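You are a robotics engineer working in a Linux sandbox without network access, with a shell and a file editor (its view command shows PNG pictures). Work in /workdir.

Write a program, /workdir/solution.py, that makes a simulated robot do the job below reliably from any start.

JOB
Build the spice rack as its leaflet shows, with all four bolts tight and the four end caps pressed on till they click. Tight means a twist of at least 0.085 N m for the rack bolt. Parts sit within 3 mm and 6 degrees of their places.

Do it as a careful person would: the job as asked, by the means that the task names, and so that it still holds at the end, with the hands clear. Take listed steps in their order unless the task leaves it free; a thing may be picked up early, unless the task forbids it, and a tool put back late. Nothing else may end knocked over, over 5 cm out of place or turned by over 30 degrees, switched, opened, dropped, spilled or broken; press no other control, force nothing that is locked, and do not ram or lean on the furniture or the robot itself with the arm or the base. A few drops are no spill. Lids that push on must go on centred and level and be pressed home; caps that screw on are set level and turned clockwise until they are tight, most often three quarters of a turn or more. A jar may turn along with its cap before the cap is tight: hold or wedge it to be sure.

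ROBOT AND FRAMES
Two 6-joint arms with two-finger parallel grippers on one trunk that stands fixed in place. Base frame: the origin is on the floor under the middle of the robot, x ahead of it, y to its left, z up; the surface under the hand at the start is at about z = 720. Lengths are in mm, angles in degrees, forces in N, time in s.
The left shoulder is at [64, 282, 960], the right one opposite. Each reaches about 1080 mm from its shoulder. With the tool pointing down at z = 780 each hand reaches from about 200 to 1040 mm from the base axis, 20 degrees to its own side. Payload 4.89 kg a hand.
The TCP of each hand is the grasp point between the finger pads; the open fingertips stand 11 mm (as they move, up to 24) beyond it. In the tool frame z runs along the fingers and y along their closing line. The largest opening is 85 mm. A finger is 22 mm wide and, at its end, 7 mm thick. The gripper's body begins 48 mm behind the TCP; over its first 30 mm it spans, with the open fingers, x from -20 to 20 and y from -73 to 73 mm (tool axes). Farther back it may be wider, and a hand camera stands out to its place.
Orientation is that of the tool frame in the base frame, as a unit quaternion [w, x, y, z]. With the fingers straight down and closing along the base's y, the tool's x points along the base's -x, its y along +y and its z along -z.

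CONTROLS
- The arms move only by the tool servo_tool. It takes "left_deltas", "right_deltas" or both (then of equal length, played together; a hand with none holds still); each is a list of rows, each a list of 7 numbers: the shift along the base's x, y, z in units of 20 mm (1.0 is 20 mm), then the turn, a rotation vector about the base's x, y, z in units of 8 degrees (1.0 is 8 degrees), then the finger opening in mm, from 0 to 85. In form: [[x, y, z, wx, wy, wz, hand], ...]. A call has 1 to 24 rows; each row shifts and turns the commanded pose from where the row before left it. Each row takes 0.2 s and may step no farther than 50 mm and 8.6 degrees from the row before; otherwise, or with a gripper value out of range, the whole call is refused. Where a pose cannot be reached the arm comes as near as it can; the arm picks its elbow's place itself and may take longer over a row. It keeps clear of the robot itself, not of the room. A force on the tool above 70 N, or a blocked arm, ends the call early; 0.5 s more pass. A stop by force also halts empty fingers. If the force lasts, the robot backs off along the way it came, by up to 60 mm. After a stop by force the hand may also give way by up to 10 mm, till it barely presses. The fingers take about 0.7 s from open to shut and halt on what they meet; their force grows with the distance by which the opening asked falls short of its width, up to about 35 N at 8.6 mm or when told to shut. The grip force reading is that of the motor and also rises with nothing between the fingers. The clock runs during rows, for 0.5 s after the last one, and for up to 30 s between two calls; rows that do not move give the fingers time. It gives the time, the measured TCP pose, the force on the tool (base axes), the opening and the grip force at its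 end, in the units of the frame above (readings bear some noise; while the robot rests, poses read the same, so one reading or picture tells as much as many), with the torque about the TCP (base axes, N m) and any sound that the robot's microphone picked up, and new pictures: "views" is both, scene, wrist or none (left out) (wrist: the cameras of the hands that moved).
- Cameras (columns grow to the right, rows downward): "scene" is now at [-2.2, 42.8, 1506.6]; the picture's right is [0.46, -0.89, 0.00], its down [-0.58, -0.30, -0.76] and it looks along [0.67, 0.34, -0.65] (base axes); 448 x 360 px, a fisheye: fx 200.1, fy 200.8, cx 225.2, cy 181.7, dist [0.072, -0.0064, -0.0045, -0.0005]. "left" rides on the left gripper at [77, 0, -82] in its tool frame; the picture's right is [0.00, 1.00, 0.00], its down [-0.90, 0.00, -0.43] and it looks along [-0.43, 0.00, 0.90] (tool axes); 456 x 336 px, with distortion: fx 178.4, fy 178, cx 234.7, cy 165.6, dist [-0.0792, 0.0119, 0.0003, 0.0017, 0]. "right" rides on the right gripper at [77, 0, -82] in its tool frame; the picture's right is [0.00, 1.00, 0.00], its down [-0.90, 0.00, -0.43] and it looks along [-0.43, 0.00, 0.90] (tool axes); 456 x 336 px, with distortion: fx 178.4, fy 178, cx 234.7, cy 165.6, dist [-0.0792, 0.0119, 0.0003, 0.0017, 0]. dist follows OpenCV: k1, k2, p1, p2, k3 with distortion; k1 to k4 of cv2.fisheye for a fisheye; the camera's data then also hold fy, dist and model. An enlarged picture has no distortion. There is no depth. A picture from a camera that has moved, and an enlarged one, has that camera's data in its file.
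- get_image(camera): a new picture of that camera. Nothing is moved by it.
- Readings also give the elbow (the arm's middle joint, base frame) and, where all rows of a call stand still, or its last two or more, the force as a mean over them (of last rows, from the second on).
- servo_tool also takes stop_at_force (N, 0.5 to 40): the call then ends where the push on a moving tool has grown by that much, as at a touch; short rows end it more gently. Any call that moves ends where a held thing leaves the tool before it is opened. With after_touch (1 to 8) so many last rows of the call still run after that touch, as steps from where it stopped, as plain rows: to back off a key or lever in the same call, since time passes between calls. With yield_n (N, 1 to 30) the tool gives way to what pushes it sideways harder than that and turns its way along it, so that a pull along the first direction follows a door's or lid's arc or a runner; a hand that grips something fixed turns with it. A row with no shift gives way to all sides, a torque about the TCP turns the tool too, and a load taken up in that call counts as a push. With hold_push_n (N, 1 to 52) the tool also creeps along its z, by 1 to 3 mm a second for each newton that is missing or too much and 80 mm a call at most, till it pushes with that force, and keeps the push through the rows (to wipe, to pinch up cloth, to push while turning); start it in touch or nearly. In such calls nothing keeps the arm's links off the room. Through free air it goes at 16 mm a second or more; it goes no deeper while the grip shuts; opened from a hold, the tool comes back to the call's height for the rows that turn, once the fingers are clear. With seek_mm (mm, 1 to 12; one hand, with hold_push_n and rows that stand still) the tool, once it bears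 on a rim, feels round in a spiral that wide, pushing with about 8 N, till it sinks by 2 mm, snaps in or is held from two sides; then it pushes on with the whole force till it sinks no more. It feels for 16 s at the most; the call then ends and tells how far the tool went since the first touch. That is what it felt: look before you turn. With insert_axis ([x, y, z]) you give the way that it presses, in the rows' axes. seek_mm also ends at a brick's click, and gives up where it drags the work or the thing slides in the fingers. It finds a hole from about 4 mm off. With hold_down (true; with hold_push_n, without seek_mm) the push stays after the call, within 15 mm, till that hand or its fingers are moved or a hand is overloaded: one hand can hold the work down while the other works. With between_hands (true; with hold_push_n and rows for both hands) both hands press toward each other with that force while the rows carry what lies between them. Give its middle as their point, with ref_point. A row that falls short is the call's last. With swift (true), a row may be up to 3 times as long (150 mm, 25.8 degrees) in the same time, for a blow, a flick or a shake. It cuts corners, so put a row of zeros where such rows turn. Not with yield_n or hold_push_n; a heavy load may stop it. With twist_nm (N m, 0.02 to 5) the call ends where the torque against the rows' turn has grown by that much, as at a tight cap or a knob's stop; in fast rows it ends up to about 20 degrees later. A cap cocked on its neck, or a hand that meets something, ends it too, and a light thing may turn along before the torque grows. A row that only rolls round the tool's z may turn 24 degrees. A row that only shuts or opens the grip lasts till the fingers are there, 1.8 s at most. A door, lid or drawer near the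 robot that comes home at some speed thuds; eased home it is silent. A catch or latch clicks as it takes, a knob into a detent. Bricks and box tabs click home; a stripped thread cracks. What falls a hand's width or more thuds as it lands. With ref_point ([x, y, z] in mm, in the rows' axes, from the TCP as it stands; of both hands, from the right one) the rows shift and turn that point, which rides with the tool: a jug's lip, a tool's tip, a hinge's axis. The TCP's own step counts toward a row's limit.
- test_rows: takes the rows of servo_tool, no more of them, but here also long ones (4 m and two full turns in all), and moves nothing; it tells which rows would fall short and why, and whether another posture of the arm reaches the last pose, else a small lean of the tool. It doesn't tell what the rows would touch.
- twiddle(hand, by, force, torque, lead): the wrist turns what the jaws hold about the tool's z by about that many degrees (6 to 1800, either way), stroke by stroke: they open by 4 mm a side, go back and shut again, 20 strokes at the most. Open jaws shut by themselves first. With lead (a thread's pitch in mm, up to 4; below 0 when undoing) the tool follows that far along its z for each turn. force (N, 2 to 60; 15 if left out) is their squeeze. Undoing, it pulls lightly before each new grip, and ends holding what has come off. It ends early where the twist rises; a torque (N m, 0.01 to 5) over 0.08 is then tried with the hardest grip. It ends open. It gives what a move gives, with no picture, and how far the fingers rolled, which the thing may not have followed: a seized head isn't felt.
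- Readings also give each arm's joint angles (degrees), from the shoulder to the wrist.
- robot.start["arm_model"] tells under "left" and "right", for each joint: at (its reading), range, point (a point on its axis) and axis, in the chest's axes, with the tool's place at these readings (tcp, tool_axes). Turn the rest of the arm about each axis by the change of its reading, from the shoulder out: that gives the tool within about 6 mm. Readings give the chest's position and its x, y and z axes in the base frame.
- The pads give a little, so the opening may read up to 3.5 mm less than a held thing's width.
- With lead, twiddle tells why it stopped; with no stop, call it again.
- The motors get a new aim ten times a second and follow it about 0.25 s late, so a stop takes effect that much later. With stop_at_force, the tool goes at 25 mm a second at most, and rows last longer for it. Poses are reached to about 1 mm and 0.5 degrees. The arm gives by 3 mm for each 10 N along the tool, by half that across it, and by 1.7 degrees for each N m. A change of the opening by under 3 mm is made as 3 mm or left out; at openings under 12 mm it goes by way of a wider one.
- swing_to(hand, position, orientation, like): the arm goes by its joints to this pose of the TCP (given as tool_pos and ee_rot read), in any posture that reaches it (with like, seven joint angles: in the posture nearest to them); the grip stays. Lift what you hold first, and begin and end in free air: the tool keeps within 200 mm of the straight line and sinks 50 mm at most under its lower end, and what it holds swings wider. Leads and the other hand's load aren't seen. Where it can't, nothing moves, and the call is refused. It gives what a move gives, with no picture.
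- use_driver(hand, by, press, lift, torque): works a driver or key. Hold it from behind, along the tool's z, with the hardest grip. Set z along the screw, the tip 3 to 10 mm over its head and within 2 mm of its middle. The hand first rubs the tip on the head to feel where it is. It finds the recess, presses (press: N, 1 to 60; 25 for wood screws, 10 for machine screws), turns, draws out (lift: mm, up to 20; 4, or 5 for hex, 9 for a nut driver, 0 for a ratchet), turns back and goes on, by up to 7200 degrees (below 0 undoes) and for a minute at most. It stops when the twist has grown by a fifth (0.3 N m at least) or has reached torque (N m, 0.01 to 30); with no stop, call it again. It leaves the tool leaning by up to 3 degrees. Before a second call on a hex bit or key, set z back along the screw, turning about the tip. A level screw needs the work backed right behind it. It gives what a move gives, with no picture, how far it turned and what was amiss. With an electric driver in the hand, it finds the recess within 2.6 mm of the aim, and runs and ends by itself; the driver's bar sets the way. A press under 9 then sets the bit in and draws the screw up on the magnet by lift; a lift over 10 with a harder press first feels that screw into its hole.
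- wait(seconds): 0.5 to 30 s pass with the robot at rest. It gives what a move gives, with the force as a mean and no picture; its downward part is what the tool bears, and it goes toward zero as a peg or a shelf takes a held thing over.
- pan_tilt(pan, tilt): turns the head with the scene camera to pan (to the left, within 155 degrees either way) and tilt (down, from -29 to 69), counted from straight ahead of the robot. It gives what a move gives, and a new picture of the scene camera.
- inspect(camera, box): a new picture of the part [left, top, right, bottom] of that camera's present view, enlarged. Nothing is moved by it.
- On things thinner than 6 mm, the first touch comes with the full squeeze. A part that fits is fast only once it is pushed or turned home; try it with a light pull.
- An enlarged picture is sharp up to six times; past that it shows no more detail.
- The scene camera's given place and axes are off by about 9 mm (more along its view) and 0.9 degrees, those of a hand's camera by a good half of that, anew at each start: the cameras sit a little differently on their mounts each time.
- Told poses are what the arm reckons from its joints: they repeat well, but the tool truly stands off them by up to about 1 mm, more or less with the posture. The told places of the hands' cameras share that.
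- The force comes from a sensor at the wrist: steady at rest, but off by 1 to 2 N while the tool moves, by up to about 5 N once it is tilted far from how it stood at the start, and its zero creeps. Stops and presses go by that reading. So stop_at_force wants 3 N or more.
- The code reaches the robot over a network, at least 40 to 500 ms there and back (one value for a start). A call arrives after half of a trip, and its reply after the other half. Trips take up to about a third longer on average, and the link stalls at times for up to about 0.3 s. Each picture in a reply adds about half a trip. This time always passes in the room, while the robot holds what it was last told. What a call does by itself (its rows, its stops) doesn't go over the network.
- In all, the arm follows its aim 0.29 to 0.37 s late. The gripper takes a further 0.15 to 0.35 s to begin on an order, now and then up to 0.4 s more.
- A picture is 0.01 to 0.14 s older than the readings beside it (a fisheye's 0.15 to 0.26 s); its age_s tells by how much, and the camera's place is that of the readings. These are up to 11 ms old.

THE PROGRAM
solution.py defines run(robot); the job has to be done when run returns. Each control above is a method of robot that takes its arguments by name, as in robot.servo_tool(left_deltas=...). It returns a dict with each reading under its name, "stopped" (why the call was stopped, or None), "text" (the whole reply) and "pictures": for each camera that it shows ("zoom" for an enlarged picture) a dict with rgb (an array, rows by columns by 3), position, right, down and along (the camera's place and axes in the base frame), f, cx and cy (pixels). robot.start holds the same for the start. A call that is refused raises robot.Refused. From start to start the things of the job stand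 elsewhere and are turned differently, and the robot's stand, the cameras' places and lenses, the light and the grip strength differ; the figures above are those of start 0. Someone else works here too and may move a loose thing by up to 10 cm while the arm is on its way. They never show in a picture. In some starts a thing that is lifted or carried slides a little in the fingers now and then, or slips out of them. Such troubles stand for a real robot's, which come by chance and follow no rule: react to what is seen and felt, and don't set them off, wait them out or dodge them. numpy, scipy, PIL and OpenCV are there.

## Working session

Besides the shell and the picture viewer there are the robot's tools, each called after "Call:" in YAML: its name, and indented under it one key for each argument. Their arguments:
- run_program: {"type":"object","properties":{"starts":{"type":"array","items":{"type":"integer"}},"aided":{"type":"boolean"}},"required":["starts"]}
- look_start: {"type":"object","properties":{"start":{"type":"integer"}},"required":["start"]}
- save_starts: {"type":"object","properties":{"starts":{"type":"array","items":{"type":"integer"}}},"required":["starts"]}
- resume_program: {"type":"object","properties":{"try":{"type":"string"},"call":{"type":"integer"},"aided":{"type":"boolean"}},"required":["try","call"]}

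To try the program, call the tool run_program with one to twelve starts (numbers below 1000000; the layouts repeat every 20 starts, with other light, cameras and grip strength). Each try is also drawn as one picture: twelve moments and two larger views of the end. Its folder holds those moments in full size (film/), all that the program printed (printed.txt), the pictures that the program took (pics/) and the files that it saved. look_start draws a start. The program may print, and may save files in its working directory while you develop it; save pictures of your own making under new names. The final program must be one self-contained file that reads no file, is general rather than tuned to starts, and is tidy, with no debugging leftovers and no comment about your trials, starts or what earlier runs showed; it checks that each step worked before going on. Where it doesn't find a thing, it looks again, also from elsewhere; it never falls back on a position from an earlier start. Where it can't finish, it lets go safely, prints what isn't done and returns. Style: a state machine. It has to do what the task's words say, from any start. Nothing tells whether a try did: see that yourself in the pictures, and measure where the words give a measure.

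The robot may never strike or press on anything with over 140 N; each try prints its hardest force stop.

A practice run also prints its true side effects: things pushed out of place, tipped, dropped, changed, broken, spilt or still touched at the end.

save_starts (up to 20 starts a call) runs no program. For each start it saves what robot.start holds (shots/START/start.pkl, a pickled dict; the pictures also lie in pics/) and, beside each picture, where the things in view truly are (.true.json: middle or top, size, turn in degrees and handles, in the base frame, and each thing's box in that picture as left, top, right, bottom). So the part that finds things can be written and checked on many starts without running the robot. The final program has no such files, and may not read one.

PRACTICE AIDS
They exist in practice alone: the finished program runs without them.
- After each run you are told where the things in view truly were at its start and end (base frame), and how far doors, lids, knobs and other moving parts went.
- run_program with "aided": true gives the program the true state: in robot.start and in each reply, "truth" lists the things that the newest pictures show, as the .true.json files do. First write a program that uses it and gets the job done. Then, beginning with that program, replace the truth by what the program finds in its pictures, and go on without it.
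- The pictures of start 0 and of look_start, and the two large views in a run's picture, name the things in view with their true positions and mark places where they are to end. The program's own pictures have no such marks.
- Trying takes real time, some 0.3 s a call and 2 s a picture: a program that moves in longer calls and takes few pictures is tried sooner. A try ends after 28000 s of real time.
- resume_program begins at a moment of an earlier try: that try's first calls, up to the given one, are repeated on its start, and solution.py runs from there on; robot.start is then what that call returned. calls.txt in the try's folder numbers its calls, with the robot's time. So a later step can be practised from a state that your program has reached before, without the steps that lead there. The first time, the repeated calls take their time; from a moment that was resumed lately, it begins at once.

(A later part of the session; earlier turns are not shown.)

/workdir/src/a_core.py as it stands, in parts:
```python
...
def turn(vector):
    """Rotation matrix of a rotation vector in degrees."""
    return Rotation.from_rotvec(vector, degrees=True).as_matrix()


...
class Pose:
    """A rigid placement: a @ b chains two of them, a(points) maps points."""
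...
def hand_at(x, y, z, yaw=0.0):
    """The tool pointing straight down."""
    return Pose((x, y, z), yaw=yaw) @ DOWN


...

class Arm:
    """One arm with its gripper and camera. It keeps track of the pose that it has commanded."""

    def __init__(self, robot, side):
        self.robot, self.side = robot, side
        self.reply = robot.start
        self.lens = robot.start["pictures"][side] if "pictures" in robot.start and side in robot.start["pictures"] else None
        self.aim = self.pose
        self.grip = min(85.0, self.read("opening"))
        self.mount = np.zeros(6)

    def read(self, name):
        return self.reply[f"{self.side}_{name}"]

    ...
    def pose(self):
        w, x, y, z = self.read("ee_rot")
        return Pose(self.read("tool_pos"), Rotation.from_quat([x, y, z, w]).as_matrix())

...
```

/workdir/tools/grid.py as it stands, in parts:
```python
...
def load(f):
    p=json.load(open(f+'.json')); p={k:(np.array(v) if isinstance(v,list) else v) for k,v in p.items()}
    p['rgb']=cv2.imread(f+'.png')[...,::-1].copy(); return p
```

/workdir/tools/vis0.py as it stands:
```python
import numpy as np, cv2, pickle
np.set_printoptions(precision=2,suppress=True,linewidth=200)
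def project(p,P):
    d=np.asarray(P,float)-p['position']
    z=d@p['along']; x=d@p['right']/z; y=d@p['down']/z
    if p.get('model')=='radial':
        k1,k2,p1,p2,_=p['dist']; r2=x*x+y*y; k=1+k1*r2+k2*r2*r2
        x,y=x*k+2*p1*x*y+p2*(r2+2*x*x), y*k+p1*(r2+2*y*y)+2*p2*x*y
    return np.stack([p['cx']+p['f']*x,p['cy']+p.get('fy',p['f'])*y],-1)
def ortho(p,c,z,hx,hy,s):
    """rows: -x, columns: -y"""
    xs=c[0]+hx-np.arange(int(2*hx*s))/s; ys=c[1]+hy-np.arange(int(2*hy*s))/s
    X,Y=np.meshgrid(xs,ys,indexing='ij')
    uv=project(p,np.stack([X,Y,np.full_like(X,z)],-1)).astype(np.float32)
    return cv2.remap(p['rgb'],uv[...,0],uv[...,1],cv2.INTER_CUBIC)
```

```bash
cd /workdir/src && python3 - <<'EOF'
s=open('a_core.py').read()
s=s.replace('''        self.lens = robot.start["pictures"][side] if "pictures" in robot.start and side in robot.start["pictures"] else None
''','''        self.links = Links(robot.start, side)
''')
s=s.replace('''class Arm:
''','''class Links:
    """The lengths of an arm, taken from its model, to tell how far it has to stretch."""

    def __init__(self, start, side):
        model = start["arm_model"][side]
        point, axis, tcp = np.array(model["point"]), np.array(model["axis"]), np.array(model["tcp"])
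        across = axis[1]

        def in_plane(v):
            return float(np.linalg.norm(v - across * (v @ across)))

        self.shoulder = point[0] + start["chest position"]
        self.span = in_plane(point[3] - point[1]) + in_plane(point[4] - point[3])
        self.offset = float((point[5] - point[0]) @ across)
        self.wrist = abs(float((tcp - point[5]) @ axis[5]))
        self.hand = abs(float((tcp - point[5]) @ axis[6]))

    def slack(self, pose):
        """How many mm the arm could stretch beyond this tool pose."""
        centre = pose((0, 0, -self.hand)) - self.shoulder
        radius = max(math.hypot(*centre[:2]), abs(self.offset))
        pan = math.atan2(centre[1], centre[0]) - math.asin(self.offset / radius)
        across = np.array([-math.sin(pan), math.cos(pan), 0])
        forward = np.cross(pose.rot[:, 2], across)
        end = centre - self.offset * across - self.wrist * forward / np.linalg.norm(forward)
        return self.span - float(np.linalg.norm(end))


class Arm:
''')
open('a_core.py','w').write(s)
EOF
cd .. && python3 - <<'EOF'
import pickle,json
exec(open('src/a_core.py').read())
s=pickle.load(open('shots/0/start.pkl','rb'))
L,R=Links(s,'left'),Links(s,'right')
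print(vars(L),vars(R))
print('start',L.slack(hand_at(*s['left_tool_pos'])),L.span-np.sqrt(425**2+392**2+2*425*392*np.cos(np.radians(108.6))),R.slack(hand_at(750,216,950)),L.slack(hand_at(710,-55,907)))
def lean(p,ax,a): return Pose(p.pos,turn(np.array(ax)*a)@p.rot)
for i in range(20):
    th=[t for c in('scene','left','right') for t in json.load(open(f'shots/{i}/pics/000_{c}.true.json'))['things'] if t['name']=='upper shelf'][0]['centre']
    b=Pose((th[0]+140,th[1],735)); f=lambda A,x,y,z:'%4d'%A.slack(b@hand_at(x,y,z))
    print('%2d'%i,b.pos[:2],'slat lo/hi L',f(L,34,0,58),f(L,17,0,185),'frameR L',f(L,0,-135,165),'stockframe',f(L,72,350,160),f(L,72,260,160),'shelf L/R',f(L,0,0,190),f(R,0,0,190),'boltL R',f(R,18,135,175),'boltstock L',f(L,-125,-365,55),'rod R',f(R,50,0,195),'rodstock L',f(L,-20,-200,50),'own cap L/R',f(L,50,135,215),f(R,50,-135,215))
EOF
```

```text
{'shoulder': array([ 59.9, 420. , 960.1]), 'span': 817.0274892500984, 'offset': -133.95886, 'wrist': 99.97004999999997, 'hand': 242.09063} {'shoulder': array([  59.9, -420. ,  960.1]), 'span': 816.9598319516389, 'offset': 134.03861999999998, 'wrist': 100.04011999999999, 'hand': 241.99}
start 339.60325017345076 339.52172159709596 -43.68152799280722 97.80226419860924
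 0 [710.  80.] slat lo/hi L  160  149 frameR L   99 stockframe  182  177 shelf L/R  162   78 boltL R  -17 boltstock L   44 rod R   37 rodstock L   94 own cap L/R  157  100
 1 [660. -20.] slat lo/hi L  152  140 frameR L   74 stockframe  225  207 shelf L/R  151  174 boltL R   84 boltstock L  -11 rod R  131 rodstock L   60 own cap L/R  168  183
 2 [760. 130.] slat lo/hi L  135  125 frameR L   86 stockframe  131  132 shelf L/R  138    9 boltL R  -86 boltstock L   52 rod R  -30 rodstock L   86 own cap L/R  122   35
 3 [760.  30.] slat lo/hi L   92   83 frameR L   30 stockframe  132  122 shelf L/R   96   66 boltL R  -21 boltstock L  -25 rod R   23 rodstock L   23 own cap L/R   97   77
 4 [710. -20.] slat lo/hi L  110  100 frameR L   37 stockframe  176  160 shelf L/R  112  133 boltL R   47 boltstock L  -37 rod R   90 rodstock L   26 own cap L/R  125  139
 5 [760.  30.] slat lo/hi L   92   83 frameR L   30 stockframe  132  122 shelf L/R   96   66 boltL R  -21 boltstock L  -25 rod R   23 rodstock L   23 own cap L/R   97   77
 6 [610. 130.] slat lo/hi L  273  256 frameR L  207 stockframe  276  278 shelf L/R  269  119 boltL R   13 boltstock L  143 rod R   82 rodstock L  203 own cap L/R  261  157
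 7 [610. -20.] slat lo/hi L  193  179 frameR L  108 stockframe  273  254 shelf L/R  190  213 boltL R  121 boltstock L   13 rod R  172 rodstock L   93 own cap L/R  211  227
 8 [660.  80.] slat lo/hi L  205  191 frameR L  138 stockframe  230  226 shelf L/R  204  116 boltL R   17 boltstock L   73 rod R   76 rodstock L  132 own cap L/R  203  142
 9 [810. -70.] slat lo/hi L   -1   -8 frameR L  -69 stockframe   72   53 shelf L/R    4   70 boltL R   -4 boltstock L -136 rod R   25 rodstock L  -81 own cap L/R   17   62
10 [660.  30.] slat lo/hi L  180  167 frameR L  107 stockframe  229  218 shelf L/R  179  146 boltL R   52 boltstock L   31 rod R  105 rodstock L   97 own cap L/R  187  164
11 [760.  30.] slat lo/hi L   92   83 frameR L   30 stockframe  132  122 shelf L/R   96   66 boltL R  -21 boltstock L  -25 rod R   23 rodstock L   23 own cap L/R   97   77
12 [710.  30.] slat lo/hi L  136  125 frameR L   69 stockframe  181  170 shelf L/R  138  106 boltL R   15 boltstock L    3 rod R   65 rodstock L   61 own cap L/R  142  121
13 [810.  80.] slat lo/hi L   69   61 frameR L   18 stockframe   84   80 shelf L/R   74   -1 boltL R  -91 boltstock L  -18 rod R  -43 rodstock L   16 own cap L/R   65   13
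14 [710. 130.] slat lo/hi L  181  169 frameR L  127 stockframe  179  181 shelf L/R  183   47 boltL R  -51 boltstock L   84 rod R    8 rodstock L  126 own cap L/R  169   76
15 [760.  80.] slat lo/hi L  115  105 frameR L   59 stockframe  133  129 shelf L/R  118   39 boltL R  -53 boltstock L   13 rod R   -2 rodstock L   56 own cap L/R  111   57
16 [760.  30.] slat lo/hi L   92   83 frameR L   30 stockframe  132  122 shelf L/R   96   66 boltL R  -21 boltstock L  -25 rod R   23 rodstock L   23 own cap L/R   97   77
17 [660. -20.] slat lo/hi L  152  140 frameR L   74 stockframe  225  207 shelf L/R  151  174 boltL R   84 boltstock L  -11 rod R  131 rodstock L   60 own cap L/R  168  183
18 [810. -20.] slat lo/hi L   24   16 frameR L  -38 stockframe   79   65 shelf L/R   30   49 boltL R  -31 boltstock L  -96 rod R    4 rodstock L  -47 own cap L/R   36   49
19 [760. -20.] slat lo/hi L   67   58 frameR L    0 stockframe  128  112 shelf L/R   71   91 boltL R    8 boltstock L  -66 rod R   47 rodstock L   -9 own cap L/R   80   94
```

```bash
cd /workdir && ls && cat src/a_core.py
```

```text
pics
runs
shots
solution.py
src
start0
tools
import math

import cv2
import numpy as np
from scipy.optimize import least_squares
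from scipy.spatial.transform import Rotation


class Trouble(Exception):
    """A step did not work; the text says what was seen or felt."""


# ---------------------------------------------------------------- geometry

def turn(vector):
    """Rotation matrix of a rotation vector in degrees."""
    return Rotation.from_rotvec(vector, degrees=True).as_matrix()


def turn_vector(matrix):
    return Rotation.from_matrix(matrix).as_rotvec(degrees=True)


def wrap(angle, period=360.0):
    return (angle + period / 2) % period - period / 2


class Pose:
    """A rigid placement: a @ b chains two of them, a(points) maps points."""

    def __init__(self, pos=(0, 0, 0), rot=None, yaw=0.0):
        self.pos = np.array(pos, float)
        self.rot = turn([0, 0, yaw]) if rot is None else np.array(rot, float)

    def __matmul__(self, other):
        return Pose(self(other.pos), self.rot @ other.rot)

    def __call__(self, points):
        return np.asarray(points, float) @ self.rot.T + self.pos

    def inverse(self):
        return Pose(-self.rot.T @ self.pos, self.rot.T)

    def shifted(self, x=0.0, y=0.0, z=0.0):
        """Moved along the base axes."""
        return Pose(self.pos + (x, y, z), self.rot)

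    def at_height(self, z):
        return Pose((self.pos[0], self.pos[1], z), self.rot)

    @property
    def yaw(self):
        """Heading of the y axis, counted from the base's y."""
        return math.degrees(math.atan2(-self.rot[0, 1], self.rot[1, 1]))


DOWN = Pose(rot=np.diag([-1.0, 1.0, -1.0]))


def hand_at(x, y, z, yaw=0.0):
    """The tool pointing straight down."""
    return Pose((x, y, z), yaw=yaw) @ DOWN


def tip_reach(opening):
    """How far the fingertips stand beyond the TCP."""
    return float(np.interp(opening, [0, 20, 40, 60, 75, 85], [24, 24, 22.7, 19.3, 15.2, 11]))


# ---------------------------------------------------------------- pictures

class View:
    """An undistorted picture with its camera, corrected by the measured mounting error."""

    def __init__(self, picture, mount=np.zeros(6)):
        self.picture = picture
        told = Pose(picture["position"], np.stack([picture[k] for k in ("right", "down", "along")], 1))
        self.camera = told @ Pose(mount[:3], turn(mount[3:]))
        self.f = picture["f"]
        self.centre = np.array([picture["cx"], picture["cy"]]) - 0.5
        self.size = np.array(picture["rgb"].shape[1::-1])
        self.channels = {}

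    def project(self, points):
        local = (np.asarray(points, float) - self.camera.pos) @ self.camera.rot
        return self.centre + self.f * local[..., :2] / np.maximum(local[..., 2:], 1.0)

    def on_level(self, pixels, z):
        """Where the rays of these pixels meet the level z."""
        flat = (np.asarray(pixels, float) - self.centre) / self.f
        rays = np.concatenate([flat, np.ones_like(flat[..., :1])], -1) @ self.camera.rot.T
        return self.camera.pos + rays * ((z - self.camera.pos[2]) / rays[..., 2:])

    def shows(self, points, margin=4):
        pixels = self.project(points)
        return np.all((pixels > margin) & (pixels < self.size - 1 - margin), -1)

    def channel(self, name):
        """One number a pixel that is high on light, wooden, teal or red things."""
        if name not in self.channels:
            r, g, b = np.moveaxis(np.sqrt(self.picture["rgb"].astype(np.float32) + 8) / 16, 2, 0)
            self.channels[name] = {"light": (r + g + b) / 3, "wood": 2 * (r - b),
                                   "teal": g + b - 2 * r, "red": 2 * (r - g)}[name]
        return self.channels[name]

    def sample(self, name, points):
        pixels = self.project(points).astype(np.float32)
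        return cv2.remap(self.channel(name), pixels[..., 0], pixels[..., 1], cv2.INTER_LINEAR,
                         borderMode=cv2.BORDER_REPLICATE)


def plane_grid(half_x, half_y, cell):
    """Points of the plane z = 0: rows run along x, columns along y."""
    nx, ny = int(round(half_x / cell)), int(round(half_y / cell))
    x, y = np.mgrid[-nx:nx + 1, -ny:ny + 1] * cell
    return np.stack([x, y, np.zeros_like(x)], -1)


def likeness(image, pattern, window, floor=0.02):
    """Correlation (-1 to 1) of a pattern within its window, damped where the image is flat."""
    weight = (window / window.sum()).astype(np.float32)
    pattern = pattern - (pattern * weight).sum()
    pattern = (pattern * weight / math.sqrt((pattern ** 2 * weight).sum())).astype(np.float32)
    image = image - image.mean()
    mean = cv2.matchTemplate(image, weight, cv2.TM_CCORR)
    spread = cv2.matchTemplate(image * image, weight, cv2.TM_CCORR) - mean ** 2
    return cv2.matchTemplate(image, pattern, cv2.TM_CCORR) / np.sqrt(np.maximum(spread, 0) + floor ** 2)


def peak(scores):
    """Offset of the highest score from the middle, in cells, and the score."""
    index = np.array(np.unravel_index(scores.argmax(), scores.shape))
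    offset = index - (np.array(scores.shape) - 1) / 2
    for axis, step in enumerate(np.eye(2, dtype=int)):
        if 0 < index[axis] < scores.shape[axis] - 1:
            low, top, high = (scores[tuple(index + k * step)] for k in (-1, 0, 1))
            offset[axis] += (low - high) / min(2 * (low - 2 * top + high), -1e-9)
    return offset, float(scores.max())


class Spot:
    """A round mark: between two radii it is higher (sign 1) or lower (-1) in a channel than around."""

    def __init__(self, channel, sign, inner, outer, window):
        self.channel, self.sign = channel, sign
        self.inner, self.outer, self.window = inner, outer, window

    def scores(self, view, pose, reach, cell):
        radius = np.linalg.norm(plane_grid(self.window, self.window, cell), axis=-1)
        pattern = np.clip((self.outer - radius) / cell + 0.5, 0, 1)
        if self.inner:
            pattern *= np.clip((radius - self.inner) / cell + 0.5, 0, 1)
        half = (round(reach / cell) + len(radius) // 2) * cell
        image = view.sample(self.channel, pose(plane_grid(half, half, cell)))
        return likeness(image, self.sign * pattern, radius <= self.window)

    def find(self, view, pose, reach, least=0.55):
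        """The mark's middle, within reach of the pose in its xy plane, or None."""
        if not view.shows(pose(plane_grid(self.outer, self.outer, self.outer))).all():
            return None
        offset, score = peak(self.scores(view, pose, reach, 0.25))
        if score < least or np.abs(offset).max() * 0.25 > reach - 0.2:
            return None
        return pose([*offset * 0.25, 0])


PIN = Spot("light", 1, 0, 2.9, 5.5)
HOLE = Spot("wood", -1, 0, 3.5, 6.5)
RING = Spot("light", 1, 4.0, 5.5, 8.0)


def search_marks(view, spot, marks, guess, reach, turns):
    """Best level pose near the guess for a set of marks of one height; gives the mean score too."""
    marks = np.array(marks, float)
    cell = 0.5 if reach <= 30 else 1.0
    span = math.ceil(np.linalg.norm(marks[:, :2], axis=1).max()) + 1
    level = guess @ Pose((0, 0, marks[0, 2]))
    scores = spot.scores(view, level, reach + span, cell)
    half = (len(scores) // 2) * cell
    scores[~view.shows(level(plane_grid(half, half, cell)))] = 0
    middle, n = len(scores) // 2, int(reach / cell)
    best = (-1.0, guess)
    for angle in np.arange(-turns, turns + 0.01, math.degrees(cell / span)):
        cells = np.rint(Pose(yaw=angle)(marks)[:, :2] / cell).astype(int) + middle
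        total = sum(scores[i - n:i + n + 1, j - n:j + n + 1] for i, j in cells) / len(marks)
        if total.max() > best[0]:
            offset, score = peak(total)
            best = (score, guess @ Pose((*offset * cell, 0), yaw=angle))
    return best[1], best[0]


def sightings(view, spot, marks, pose, reach=2.0):
    """Pairs of a mark and where it is seen, for the marks that are seen."""
    seen = [(mark, spot.find(view, pose @ Pose(mark), reach)) for mark in marks]
    return [(np.array(mark, float), point) for mark, point in seen if point is not None]


def fit_marks(pairs, pose):
    """The pose, shifted and turned on its level, that lays the marks on their sightings."""
    marks, points = (np.array(side) for side in zip(*pairs))

    def misses(v):
        return ((pose @ Pose((v[0], v[1], 0), yaw=v[2]))(marks) - points)[:, :2].ravel()

    v = least_squares(lambda v: np.r_[misses(v), 0.01 * v], np.zeros(3), loss="soft_l1", f_scale=0.3).x
    return pose @ Pose((v[0], v[1], 0), yaw=v[2]), float(np.sqrt(np.mean(misses(v) ** 2)))


# ---------------------------------------------------------------- arms

CAMERA_IN_TOOL = Pose((77, 0, -82), [[0, -0.9026, -0.4304], [1, 0, 0], [0, -0.4304, 0.9026]])


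class Links:
    """The lengths of an arm, taken from its model, to tell how far it has to stretch."""

    def __init__(self, start, side):
        model = start["arm_model"][side]
        point, axis, tcp = np.array(model["point"]), np.array(model["axis"]), np.array(model["tcp"])
        across = axis[1]

        def in_plane(v):
            return float(np.linalg.norm(v - across * (v @ across)))

        self.shoulder = point[0] + start["chest position"]
        self.span = in_plane(point[3] - point[1]) + in_plane(point[4] - point[3])
        self.offset = float((point[5] - point[0]) @ across)
        self.wrist = abs(float((tcp - point[5]) @ axis[5]))
        self.hand = abs(float((tcp - point[5]) @ axis[6]))

    def slack(self, pose):
        """How many mm the arm could stretch beyond this tool pose."""
        centre = pose((0, 0, -self.hand)) - self.shoulder
        radius = max(math.hypot(*centre[:2]), abs(self.offset))
        pan = math.atan2(centre[1], centre[0]) - math.asin(self.offset / radius)
        across = np.array([-math.sin(pan), math.cos(pan), 0])
        forward = np.cross(pose.rot[:, 2], across)
        end = centre - self.offset * across - self.wrist * forward / np.linalg.norm(forward)
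        return self.span - float(np.linalg.norm(end))


class Arm:
    """One arm with its gripper and camera. It keeps track of the pose that it has commanded."""

    def __init__(self, robot, side):
        self.robot, self.side = robot, side
        self.reply = robot.start
        self.links = Links(robot.start, side)
        self.aim = self.pose
        self.grip = min(85.0, self.read("opening"))
        self.mount = np.zeros(6)

    def read(self, name):
        return self.reply[f"{self.side}_{name}"]

    @property
    def pose(self):
        w, x, y, z = self.read("ee_rot")
        return Pose(self.read("tool_pos"), Rotation.from_quat([x, y, z, w]).as_matrix())

    @property
    def force(self):
        return np.array(self.read("ft_force"))

    def play(self, poses, **options):
        """Go through these poses, one a row. Gives the reason of a stop, or None."""
        for first in range(0, len(poses), 24):
            rows = []
            for pose in poses[first:first + 24]:
                rows.append([*(pose.pos - self.aim.pos) / 20, *turn_vector(pose.rot @ self.aim.rot.T) / 8, self.grip])
                self.aim = pose
            self.reply = self.robot.servo_tool(**{f"{self.side}_deltas": np.array(rows).tolist()}, **options)
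            if self.reply["stopped"] or "hold_push_n" in options:
                self.aim = self.pose
            if self.reply["stopped"]:
                return self.reply["stopped"]
        return None

    def line(self, targets, step):
        """Poses along straight lines; the wrist turns through yaw 0, never through 180."""
        poses, last = [], self.aim
        for target in targets:
            ends = [np.r_[p.pos, p.yaw, turn_vector(p.rot @ hand_at(0, 0, 0, p.yaw).rot.T)] for p in (last, target)]
            change = ends[1] - ends[0]
            count = max(1, math.ceil(np.linalg.norm(change[:3]) / step), math.ceil(np.linalg.norm(change[3:]) / 8))
            for k in range(1, count + 1):
                v = ends[0] + change * k / count
                poses.append(Pose(v[:3], turn(v[4:]) @ hand_at(0, 0, 0, v[3]).rot))
            last = target
        return poses

    def move(self, *targets, step=40.0, grip=None):
        """A move through free air."""
        if grip is not None:
            self.grip = grip
        stop = self.play(self.line(targets, step) + [targets[-1]])
        if stop:
            raise Trouble(f"a move was cut short: {stop}")
        if np.linalg.norm(self.pose.pos - targets[-1].pos) > 5:
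            self.aim = self.pose
            raise Trouble(f"the {self.side} arm does not reach {np.round(targets[-1].pos)}")

    def travel(self, target, height, grip=None):
        """Up to the height, across and down to the target."""
        height = max(height, target.pos[2])
        self.move(self.aim.at_height(max(height, self.aim.pos[2])), target.at_height(height), target, grip=grip)

    def settle(self, target, within=0.3, lever=0.0):
        """Come to the target anew till the readings agree; the arm ignores very small orders."""
        trim = np.zeros(3)
        for _ in range(6):
            miss = target.pos - self.pose.pos
            twist = wrap(target.yaw - self.pose.yaw)
            if np.linalg.norm(miss[:2]) <= within and abs(math.radians(twist)) * lever <= within:
                break
            trim += 0.6 * miss
            aim = target.shifted(*trim)
            away = Pose(aim.pos + (0, 0, 3), turn([0, 0, 1.2 if lever else 0]) @ aim.rot)
            self.move(away, aim)

        self.grip = opening
        self.play([self.aim])
        return self.read("opening")

    def feel(self, target, force, step=1.5):
        """Go slowly toward the target; true if something pushed back by that force on the way."""
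        return self.play(self.line([target], step), stop_at_force=force) is not None

    def look(self, points, margin=12.0):
        """An enlarged picture of the region around these points."""
        camera = self.pose @ CAMERA_IN_TOOL @ Pose(self.mount[:3], turn(self.mount[3:]))
        around = np.reshape(points, (-1, 1, 3)) + plane_grid(margin, margin, margin).reshape(-1, 3)
        local = camera.inverse()(around.reshape(-1, 3))
        flat = np.clip(local[:, :2] / np.maximum(local[:, 2:], 1.0), -1.6, 1.6)
        r2 = (flat ** 2).sum(1, keepdims=True)
        pixels = np.array([234.7, 165.6]) + 178.2 * flat * (1 - 0.0792 * r2 + 0.0119 * r2 ** 2)
        size = np.array([456, 336])
        low, high = np.clip(pixels.min(0), 0, size), np.clip(pixels.max(0), 0, size)
        extent = size * np.clip(((high - low) / size).max(), 1 / 6, 1)
        low = np.clip((low + high - extent) / 2, 0, size - extent)
        box = [int(round(v)) for v in (*low, *(low + extent))]
        self.shot = self.robot.inspect(camera=self.side, box=box)
        return View(self.shot["pictures"]["zoom"], self.mount)
```

```bash
cd /workdir && cat src/b_exp.py && echo ------- && cat /tmp/body.py; ls tools runs; cat tools/mont.py tools/grid.py
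```

```text
import pickle
np.set_printoptions(precision=2,suppress=True,linewidth=200)
BASE_PINS=[(x,y,23.3) for x in(-34,0,34) for y in(-90,90)]
SHELF_PINS=[(x,y,15.3) for x in(-17,17) for y in(-90,90)]
SLAT_HOLES=[(0,-90,0),(0,90,0)]
RINGS=[(-18,0,0),(18,0,0)]
LOG=open('log.txt','w')
def log(*a): print(*a,file=LOG,flush=True)
def note(arm,tag):
    r=arm.reply
    log(tag,'t=%.0f'%r['time'],arm.pose.pos,'yaw %.2f'%arm.pose.yaw,'F',arm.force,'T',arm.read('torque'),'o',arm.read('opening'),arm.read('grasp_force'),[l[:150] for l in r['text'].split('\n') if not l.startswith(('left','right','time','chest','head'))])
def fmt(p): return '%s yaw %.2f'%(p.pos,p.yaw)

def calibrate(arm,base):
    arm.travel(base@hand_at(0,0,200,0),base.pos[2]+260,grip=20)
    arm.move(base@hand_at(0,0,8+24+10,0))
    if not arm.feel(base@hand_at(0,0,8+24-10,0),4): raise Trouble('no touch')
    note(arm,'touch')
    base=base.at_height(arm.pose.pos[2]-24-8)
    arm.move(base@hand_at(0,0,80,0),grip=85)
    seen=[]; views=[]
    for x,y,z,yaw in((60,-90,75,0),(60,90,75,0),(0,0,210,0),(0,0,210,-90),(0,0,75,-90),(0,0,75,90),(0,0,210,90)):
        arm.move(base@hand_at(x,y,z,yaw))
        marks=[m for m in BASE_PINS if z>100 or m[1]*(y-yaw)>0]
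        v=arm.look(base(marks),20)
        p,s=max((search_marks(v,PIN,marks,base.shifted(z=dz),16,2 if len(marks)>3 else 0) for dz in range(-15,16,3)),key=lambda f:f[1])
        pairs=sightings(v,PIN,marks,p)
        log('cal',z,yaw,s,len(pairs))
        seen.append((v.picture,np.array([m for m,_ in pairs]),v.project([q for _,q in pairs])))
    def res(x):
        b=base@Pose((x[6],x[7],0),yaw=x[8])
        return np.concatenate([(View(pic,x[:6]).on_level(uv,b(m)[0,2])-b(m))[:,:2].ravel() for pic,m,uv in seen]+[x[:6]*.01])
    s=least_squares(res,np.zeros(9),loss='soft_l1',f_scale=.3)
    arm.mount=s.x[:6]
    base=base@Pose((s.x[6],s.x[7],0),yaw=s.x[8])
    log('mount',arm.mount,'rms',np.sqrt((s.fun**2).mean()),fmt(base))
    return base

def locate(arm,spot,marks,guess,reach=10,turns=3):
    v=arm.look(guess(marks),reach+8)
    p,s=search_marks(v,spot,marks,guess,reach,turns)
    pairs=sightings(v,spot,marks,p)
    p,rms=fit_marks(pairs,p)
    log('  located',fmt(p),'score %.2f n %d rms %.2f'%(s,len(pairs),rms))
    return p
def truth(arm,name):
    log('   truth',[(t['centre'],t['yaw'],t['tilt']) for t in arm.shot.get('truth',[]) if t['name']==name])

def slat(L,stock,seat,Z):
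    L.travel(stock@hand_at(0,10,170,90),Z,grip=27)
    p=locate(L,HOLE,SLAT_HOLES,stock)
    g=hand_at(0,0,24-8,90)
    L.move(p@Pose((0,0,12))@g); L.settle(p@Pose((0,0,12))@g,.5,90)
    L.feel(p@g,6,4); note(L,'at slat')
    L.set_grip(0); note(L,'gripped')
    held=L.pose.inverse()@p
    L.move(L.aim.shifted(z=25),step=10)
    L.travel(seat@Pose((0,0,20))@g,Z); note(L,'over')
    exp=L.pose@held
    v=L.look(exp([(0,-90,0)]),25); truth(L,'bamboo slat')
    q=HOLE.find(v,exp@Pose((0,-90,0)),10)
    log('  in hand',exp.inverse()(q),'held',held.pos,held.yaw)
    dy=exp.inverse()(q)+[0,90,0]
    tool=seat@Pose((0,-dy[1],0),yaw=-math.degrees((dy[0]-exp.inverse()(L.pose.pos)[0])/90))@g
    L.move(tool.shifted(z=14)); L.settle(tool.shifted(z=14),.3,90); note(L,'settled'); log('  want',fmt(tool))
    L.feel(tool.shifted(z=-3),6); note(L,'down')
    L.set_grip(25); note(L,'open')
    L.move(L.aim.shifted(z=20),step=10)

def frame(L,stock,seat,Z):
    L.travel(stock@hand_at(60,0,90,0),Z,grip=40)
    p=locate(L,RING,RINGS,stock)
    g=hand_at(0,0,24-17,0)
    L.move(p@Pose((0,0,70))@g,p@Pose((0,0,22))@g); L.settle(p@Pose((0,0,22))@g,.5,50)
    L.feel(p@g,6,4); note(L,'at frame')
    L.set_grip(0); note(L,'gripped')
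    held=L.pose.inverse()@p
    L.move(L.aim.shifted(z=25),step=10)
    exp=L.pose@held
    v=L.look(exp([(18,0,0),(-50,0,38),(-60,0,-122)]),12)
    L.travel(seat@Pose((0,0,35))@g,seat.pos[2]+60); note(L,'over')
    exp=L.pose@held
    v=L.look(exp([(18,0,0),(-50,0,38),(-60,0,-122)]),12); truth(L,'side frame')
    q=RING.find(v,exp@Pose((18,0,0)),6)
    log('  in hand',None if q is None else exp.inverse()(q),'held',held.pos,held.yaw)
    tool=seat@Pose((exp.inverse()(L.pose.pos)[0],0,0))@g
    L.move(tool.shifted(z=25)); L.settle(tool.shifted(z=25),.3,50); note(L,'settled'); log('  want',fmt(tool))
    L.feel(tool.shifted(z=-3),8); note(L,'down')
    if L.pose.pos[2]>tool.pos[2]+1:
        L.feel(tool.shifted(z=-6),25); note(L,'down2')
    L.set_grip(40); note(L,'open')
    L.move(L.aim.shifted(z=70),step=20)

def shelf(L,stock,seat,Z):
    L.travel(stock@hand_at(0,10,190,90),Z,grip=85)
    p=locate(L,PIN,SHELF_PINS,stock)
    g=hand_at(0,0,13.5-2,90)
    L.move(p@Pose((0,0,22))@g); L.settle(p@Pose((0,0,22))@g,.5,90)
    L.feel(p@g,6,4); note(L,'at shelf')
    L.set_grip(0); note(L,'gripped')
    held=L.pose.inverse()@p
    L.move(L.aim.shifted(z=25),step=10)
    L.travel(seat@Pose((0,0,55))@g,Z); note(L,'over')
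    exp=L.pose@held
    v=L.look(exp([(17,-90,15),(-17,-90,15)]),25); truth(L,'upper shelf')
    pairs=sightings(v,PIN,SHELF_PINS[::2],exp,5)
    log('  in hand',[exp.inverse()(q) for _,q in pairs],'held',held.pos,held.yaw)
    d=np.mean([exp.inverse()(q)-m for m,q in pairs],0)+exp.inverse()(L.pose.pos)*-1
    tool=seat@Pose((0,-d[1],0))@g
    L.move(tool.shifted(z=48)); L.settle(tool.shifted(z=48),.3,135); note(L,'settled'); log('  want',fmt(tool))
    L.feel(tool.shifted(z=-3),6); note(L,'down')
    L.set_grip(85); note(L,'open')
    L.move(L.aim.shifted(z=70),step=20)

-------
def run(robot):
    L,R=Arm(robot,'left'),Arm(robot,'right')
    L.mount=np.array([-5.6,-2.05,-6.6,-.19,-.6,.28]); base=Pose((709.9,80.8,735.2)); Z=970
    L.set_grip(85); L.move(L.aim.shifted(z=60))
    L.travel(hand_at(450,480,1050),1050)
    data=[]
    for x,y,z,yaw in((40,-135,215,0),(40,135,215,0),(0,0,330,0),(0,0,330,-90),(0,0,330,90),(0,-135,330,90),(0,-135,330,-90),(0,-135,215,-90),(0,-135,215,0),(0,-135,215,90),(0,-70,215,90)):
        R.travel(base@hand_at(x,y,z,yaw),950)
        marks=[(a,b,130) for a in(-18,18) for b in(-135,135) if y*b>=0]
        data.append((R.look(base(marks),20).picture,marks))
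    pickle.dump(data,open('cal.pkl','wb'))
    R.travel(hand_at(450,-480,1050),1050)
    shelf(L,base@Pose((-140,0,17)),base@Pose((0,0,133)),Z+20)
    L.travel(base@hand_at(0,10,320,90),Z,grip=85)
    sh=locate(L,PIN,SHELF_PINS,base@Pose((0,0,133))); truth(L,'upper shelf')
    L.travel(hand_at(450,480,1050),1050)
runs:
003_start0
004_start0
005_start0
006_start0
007_start0
007_start7
008_start0
009_start0
010_start0
011_start0
012_start0

tools:
ba0.py
grid.py
lib0.py
mont.py
vis0.py
#!/usr/bin/env python3
"""mont.py out cols scale files..."""
import sys
from PIL import Image, ImageDraw
out,cols,scale=sys.argv[1],int(sys.argv[2]),float(sys.argv[3])
fs=sys.argv[4:]
ims=[Image.open(f).convert('RGB') for f in fs]
ims=[im.resize((int(im.width*scale),int(im.height*scale)),Image.LANCZOS) for im in ims]
w=max(i.width for i in ims);h=max(i.height for i in ims)
rows=(len(ims)+cols-1)//cols
W=Image.new('RGB',(w*cols,h*rows))
d=ImageDraw.Draw(W)
for k,im in enumerate(ims):
    W.paste(im,((k%cols)*w,(k//cols)*h)); d.text(((k%cols)*w+3,(k//cols)*h+3),fs[k].split('/')[-1],fill=(255,255,0))
W.save(out)
import sys; sys.path.insert(0,'/workdir/tools')
from vis0 import *
from ba0 import corr
def grid(p,org,eu,ev,ur,vr,step,size=560,gam=.6):
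    """view of plane org+u*eu+v*ev; u to the right, v up"""
    s=size/(ur[1]-ur[0]); H=int((vr[1]-vr[0])*s)
    U,V=np.meshgrid(ur[0]+np.arange(size)/s,vr[1]-np.arange(H)/s)
    P=np.array(org,float)+U[...,None]*np.array(eu)+V[...,None]*np.array(ev)
    uv=project(p,P).astype(np.float32)
    im=cv2.remap(p['rgb'],uv[...,0],uv[...,1],cv2.INTER_CUBIC)
    im=(255*(im/255.)**gam).astype(np.uint8); ov=im.copy()
    us=np.arange(np.ceil(ur[0]/step)*step,ur[1],step); vs=np.arange(np.ceil(vr[0]/step)*step,vr[1],step)
    for u in us: x=int(round((u-ur[0])*s)); ov[:,x:x+1]=(255,0,0)
    for v in vs: y=int(round((vr[1]-v)*s)); ov[y:y+1]=(255,0,0)
    im=cv2.addWeighted(im,.75,ov,.25,0)
    for u in us: cv2.putText(im,'%g'%u,(int((u-ur[0])*s)-8,10),0,.35,(255,255,0))
    for v in vs: cv2.putText(im,'%g'%v,(0,int((vr[1]-v)*s)+3),0,.35,(255,255,0))
    return im
def sheet(ims,cols,out='/tmp/m.png'):
    w=max(i.shape[1] for i in ims); rows=[]
    for k in range(0,len(ims),cols):
        h=max(i.shape[0] for i in ims[k:k+cols]); R=np.zeros((h+4,(w+4)*cols,3),np.uint8)
        for j,i in enumerate(ims[k:k+cols]): R[:i.shape[0],j*(w+4):j*(w+4)+i.shape[1]]=i
        rows.append(R)
    cv2.imwrite(out,np.vstack(rows)[...,::-1])
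import json
def load(f):
    p=json.load(open(f+'.json')); p={k:(np.array(v) if isinstance(v,list) else v) for k,v in p.items()}
    p['rgb']=cv2.imread(f+'.png')[...,::-1].copy(); return p
```

```bash
cd /workdir && ls runs/012_start0 runs/012_start0/pics | head -60; cat runs/012_start0/log.txt; tail -30 runs/012_start0/calls.txt; tail -12 runs/011_start0/log.txt
```

```text
runs/012_start0:
calls.txt
film
film.png
log.txt
pics
printed.txt
solution.py

runs/012_start0/pics:
151_zoom.json
151_zoom.png
91 180.3 s inspect
92 182.6 s servo_tool
93 184.2 s servo_tool
94 186.5 s servo_tool
95 188.3 s servo_tool
96 190.1 s servo_tool
97 190.5 s inspect
98 193.5 s servo_tool
99 193.9 s inspect
100 195.5 s servo_tool
101 197.1 s servo_tool
102 198.7 s servo_tool
103 203.5 s servo_tool
104 205.5 s servo_tool
105 207.6 s servo_tool
106 209.6 s servo_tool
107 210.0 s inspect
108 214.2 s servo_tool
109 214.6 s inspect
110 216.8 s servo_tool
111 218.4 s servo_tool
112 220.6 s servo_tool
113 222.9 s servo_tool
114 224.7 s servo_tool
115 227.1 s servo_tool
116 228.7 s servo_tool
117 233.7 s servo_tool
118 238.3 s servo_tool
119 238.7 s inspect
120 241.3 s servo_tool
over t=194 [709.6 215.4 906.9] yaw 0.11 F [-0.3 -0.5 -1.6] T [0.06, -0.04, 0.03] o 18.8 35.1 []
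   truth [([710.0, 215.0, 858.0], -90.0, 0), ([710.0, -55.0, 823.0], -90.0, 0)]
  in hand [19.09  0.02  0.  ] held [-0.22  0.41  6.3 ] 0.14163006751741128
settled t=199 [709.9 215.7 896.5] yaw -0.00 F [-0.6 -0.2 -1.6] T [0.03, -0.09, 0.02] o 18.8 34.6 []
  want [709.69 215.91 872.2 ] yaw -0.04
down t=204 [709.9 215.5 871.6] yaw -0.00 F [-1.3  0.2  4.9] T [0.0, 0.05, 0.04] o 18.8 34.9 []
open t=206 [709.8 215.5 871.8] yaw -0.00 F [-0.1 -0.5  0.8] T [0.06, -0.01, 0.03] o 40.4 0.0 []
  located [710.1  215.93 865.2 ] yaw -0.04 score 0.76 n 2 rms 0.04
   truth [([710.0, 215.0, 823.0], -90.0, 0), ([710.0, -55.0, 823.0], -90.0, 0)]
  located [569.61  80.69 752.2 ] yaw -0.02 score 0.88 n 4 rms 0.18
at shelf t=221 [569.3  80.2 763.6] yaw 90.00 F [-0.2 -0.1  0.9] T [0.01, -0.04, 0.02] o 85.2 0.0 []
gripped t=223 [569.2  80.1 763.7] yaw 90.00 F [ 0.  -0.4  0.7] T [0.22, -0.16, -0.03] o 78.8 34.5 []
```

View /workdir/start0/pics/000_scene.png

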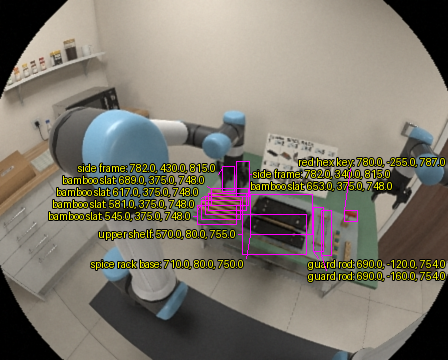

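```bash
cd /workdir && cat runs/012_start0/printed.txt | tail -20; diff runs/012_start0/solution.py solution.py | head; ls -la runs/012_start0 runs/011_start0 | head -40; nproc; free -g
```

```text
Traceback (most recent call last):
  File "solution.py", line 438, in run
    R.travel(base@hand_at(x,y,z,yaw),950)
    ~~~~~~~~^^^^^^^^^^^^^^^^^^^^^^^^^^^^^
  File "solution.py", line 278, in travel
    self.move(self.aim.at_height(max(height, self.aim.pos[2])), target.at_height(height), target, grip=grip)
    ~~~~~~~~~^^^^^^^^^^^^^^^^^^^^^^^^^^^^^^^^^^^^^^^^^^^^^^^^^^^^^^^^^^^^^^^^^^^^^^^^^^^^^^^^^^^^^^^^^^^^^^^
  File "solution.py", line 273, in move
    raise Trouble(f"the {self.side} arm does not reach {np.round(targets[-1].pos)}")
<run_path>.Trouble: the right arm does not reach [750. 216. 950.]
runs/011_start0:
total 1212
drwxr-xr-x  4 agent agent    4096 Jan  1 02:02 .
drwxr-xr-x 13 agent agent    4096 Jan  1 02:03 ..
-rw-r--r--  1 agent agent    2392 Jan  1  1970 calls.txt
drwxr-xr-x  2 agent agent    4096 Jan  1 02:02 film
-rw-r--r--  1 agent agent 1185122 Jan  1  1970 film.png
-rw-r--r--  1 agent agent    6355 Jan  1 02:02 log.txt
drwxr-xr-x  2 agent agent    4096 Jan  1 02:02 pics
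-rw-r--r--  1 agent agent     772 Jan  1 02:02 printed.txt
-rw-r--r--  1 agent agent   20164 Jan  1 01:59 solution.py

runs/012_start0:
total 1212
drwxr-xr-x  4 agent agent    4096 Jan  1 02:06 .
drwxr-xr-x 13 agent agent    4096 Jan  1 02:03 ..
-rw-r--r--  1 agent agent    2527 Jan  1  1970 calls.txt
drwxr-xr-x  2 agent agent    4096 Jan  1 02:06 film
-rw-r--r--  1 agent agent 1195291 Jan  1  1970 film.png
-rw-r--r--  1 agent agent       0 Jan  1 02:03 log.txt
drwxr-xr-x  2 agent agent    4096 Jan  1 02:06 pics
-rw-r--r--  1 agent agent     826 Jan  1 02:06 printed.txt
-rw-r--r--  1 agent agent   20038 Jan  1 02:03 solution.py
2
               total        used        free      shared  buff/cache   available
Mem:               3           0           3           0           0           3
Swap:              0           0           0
```

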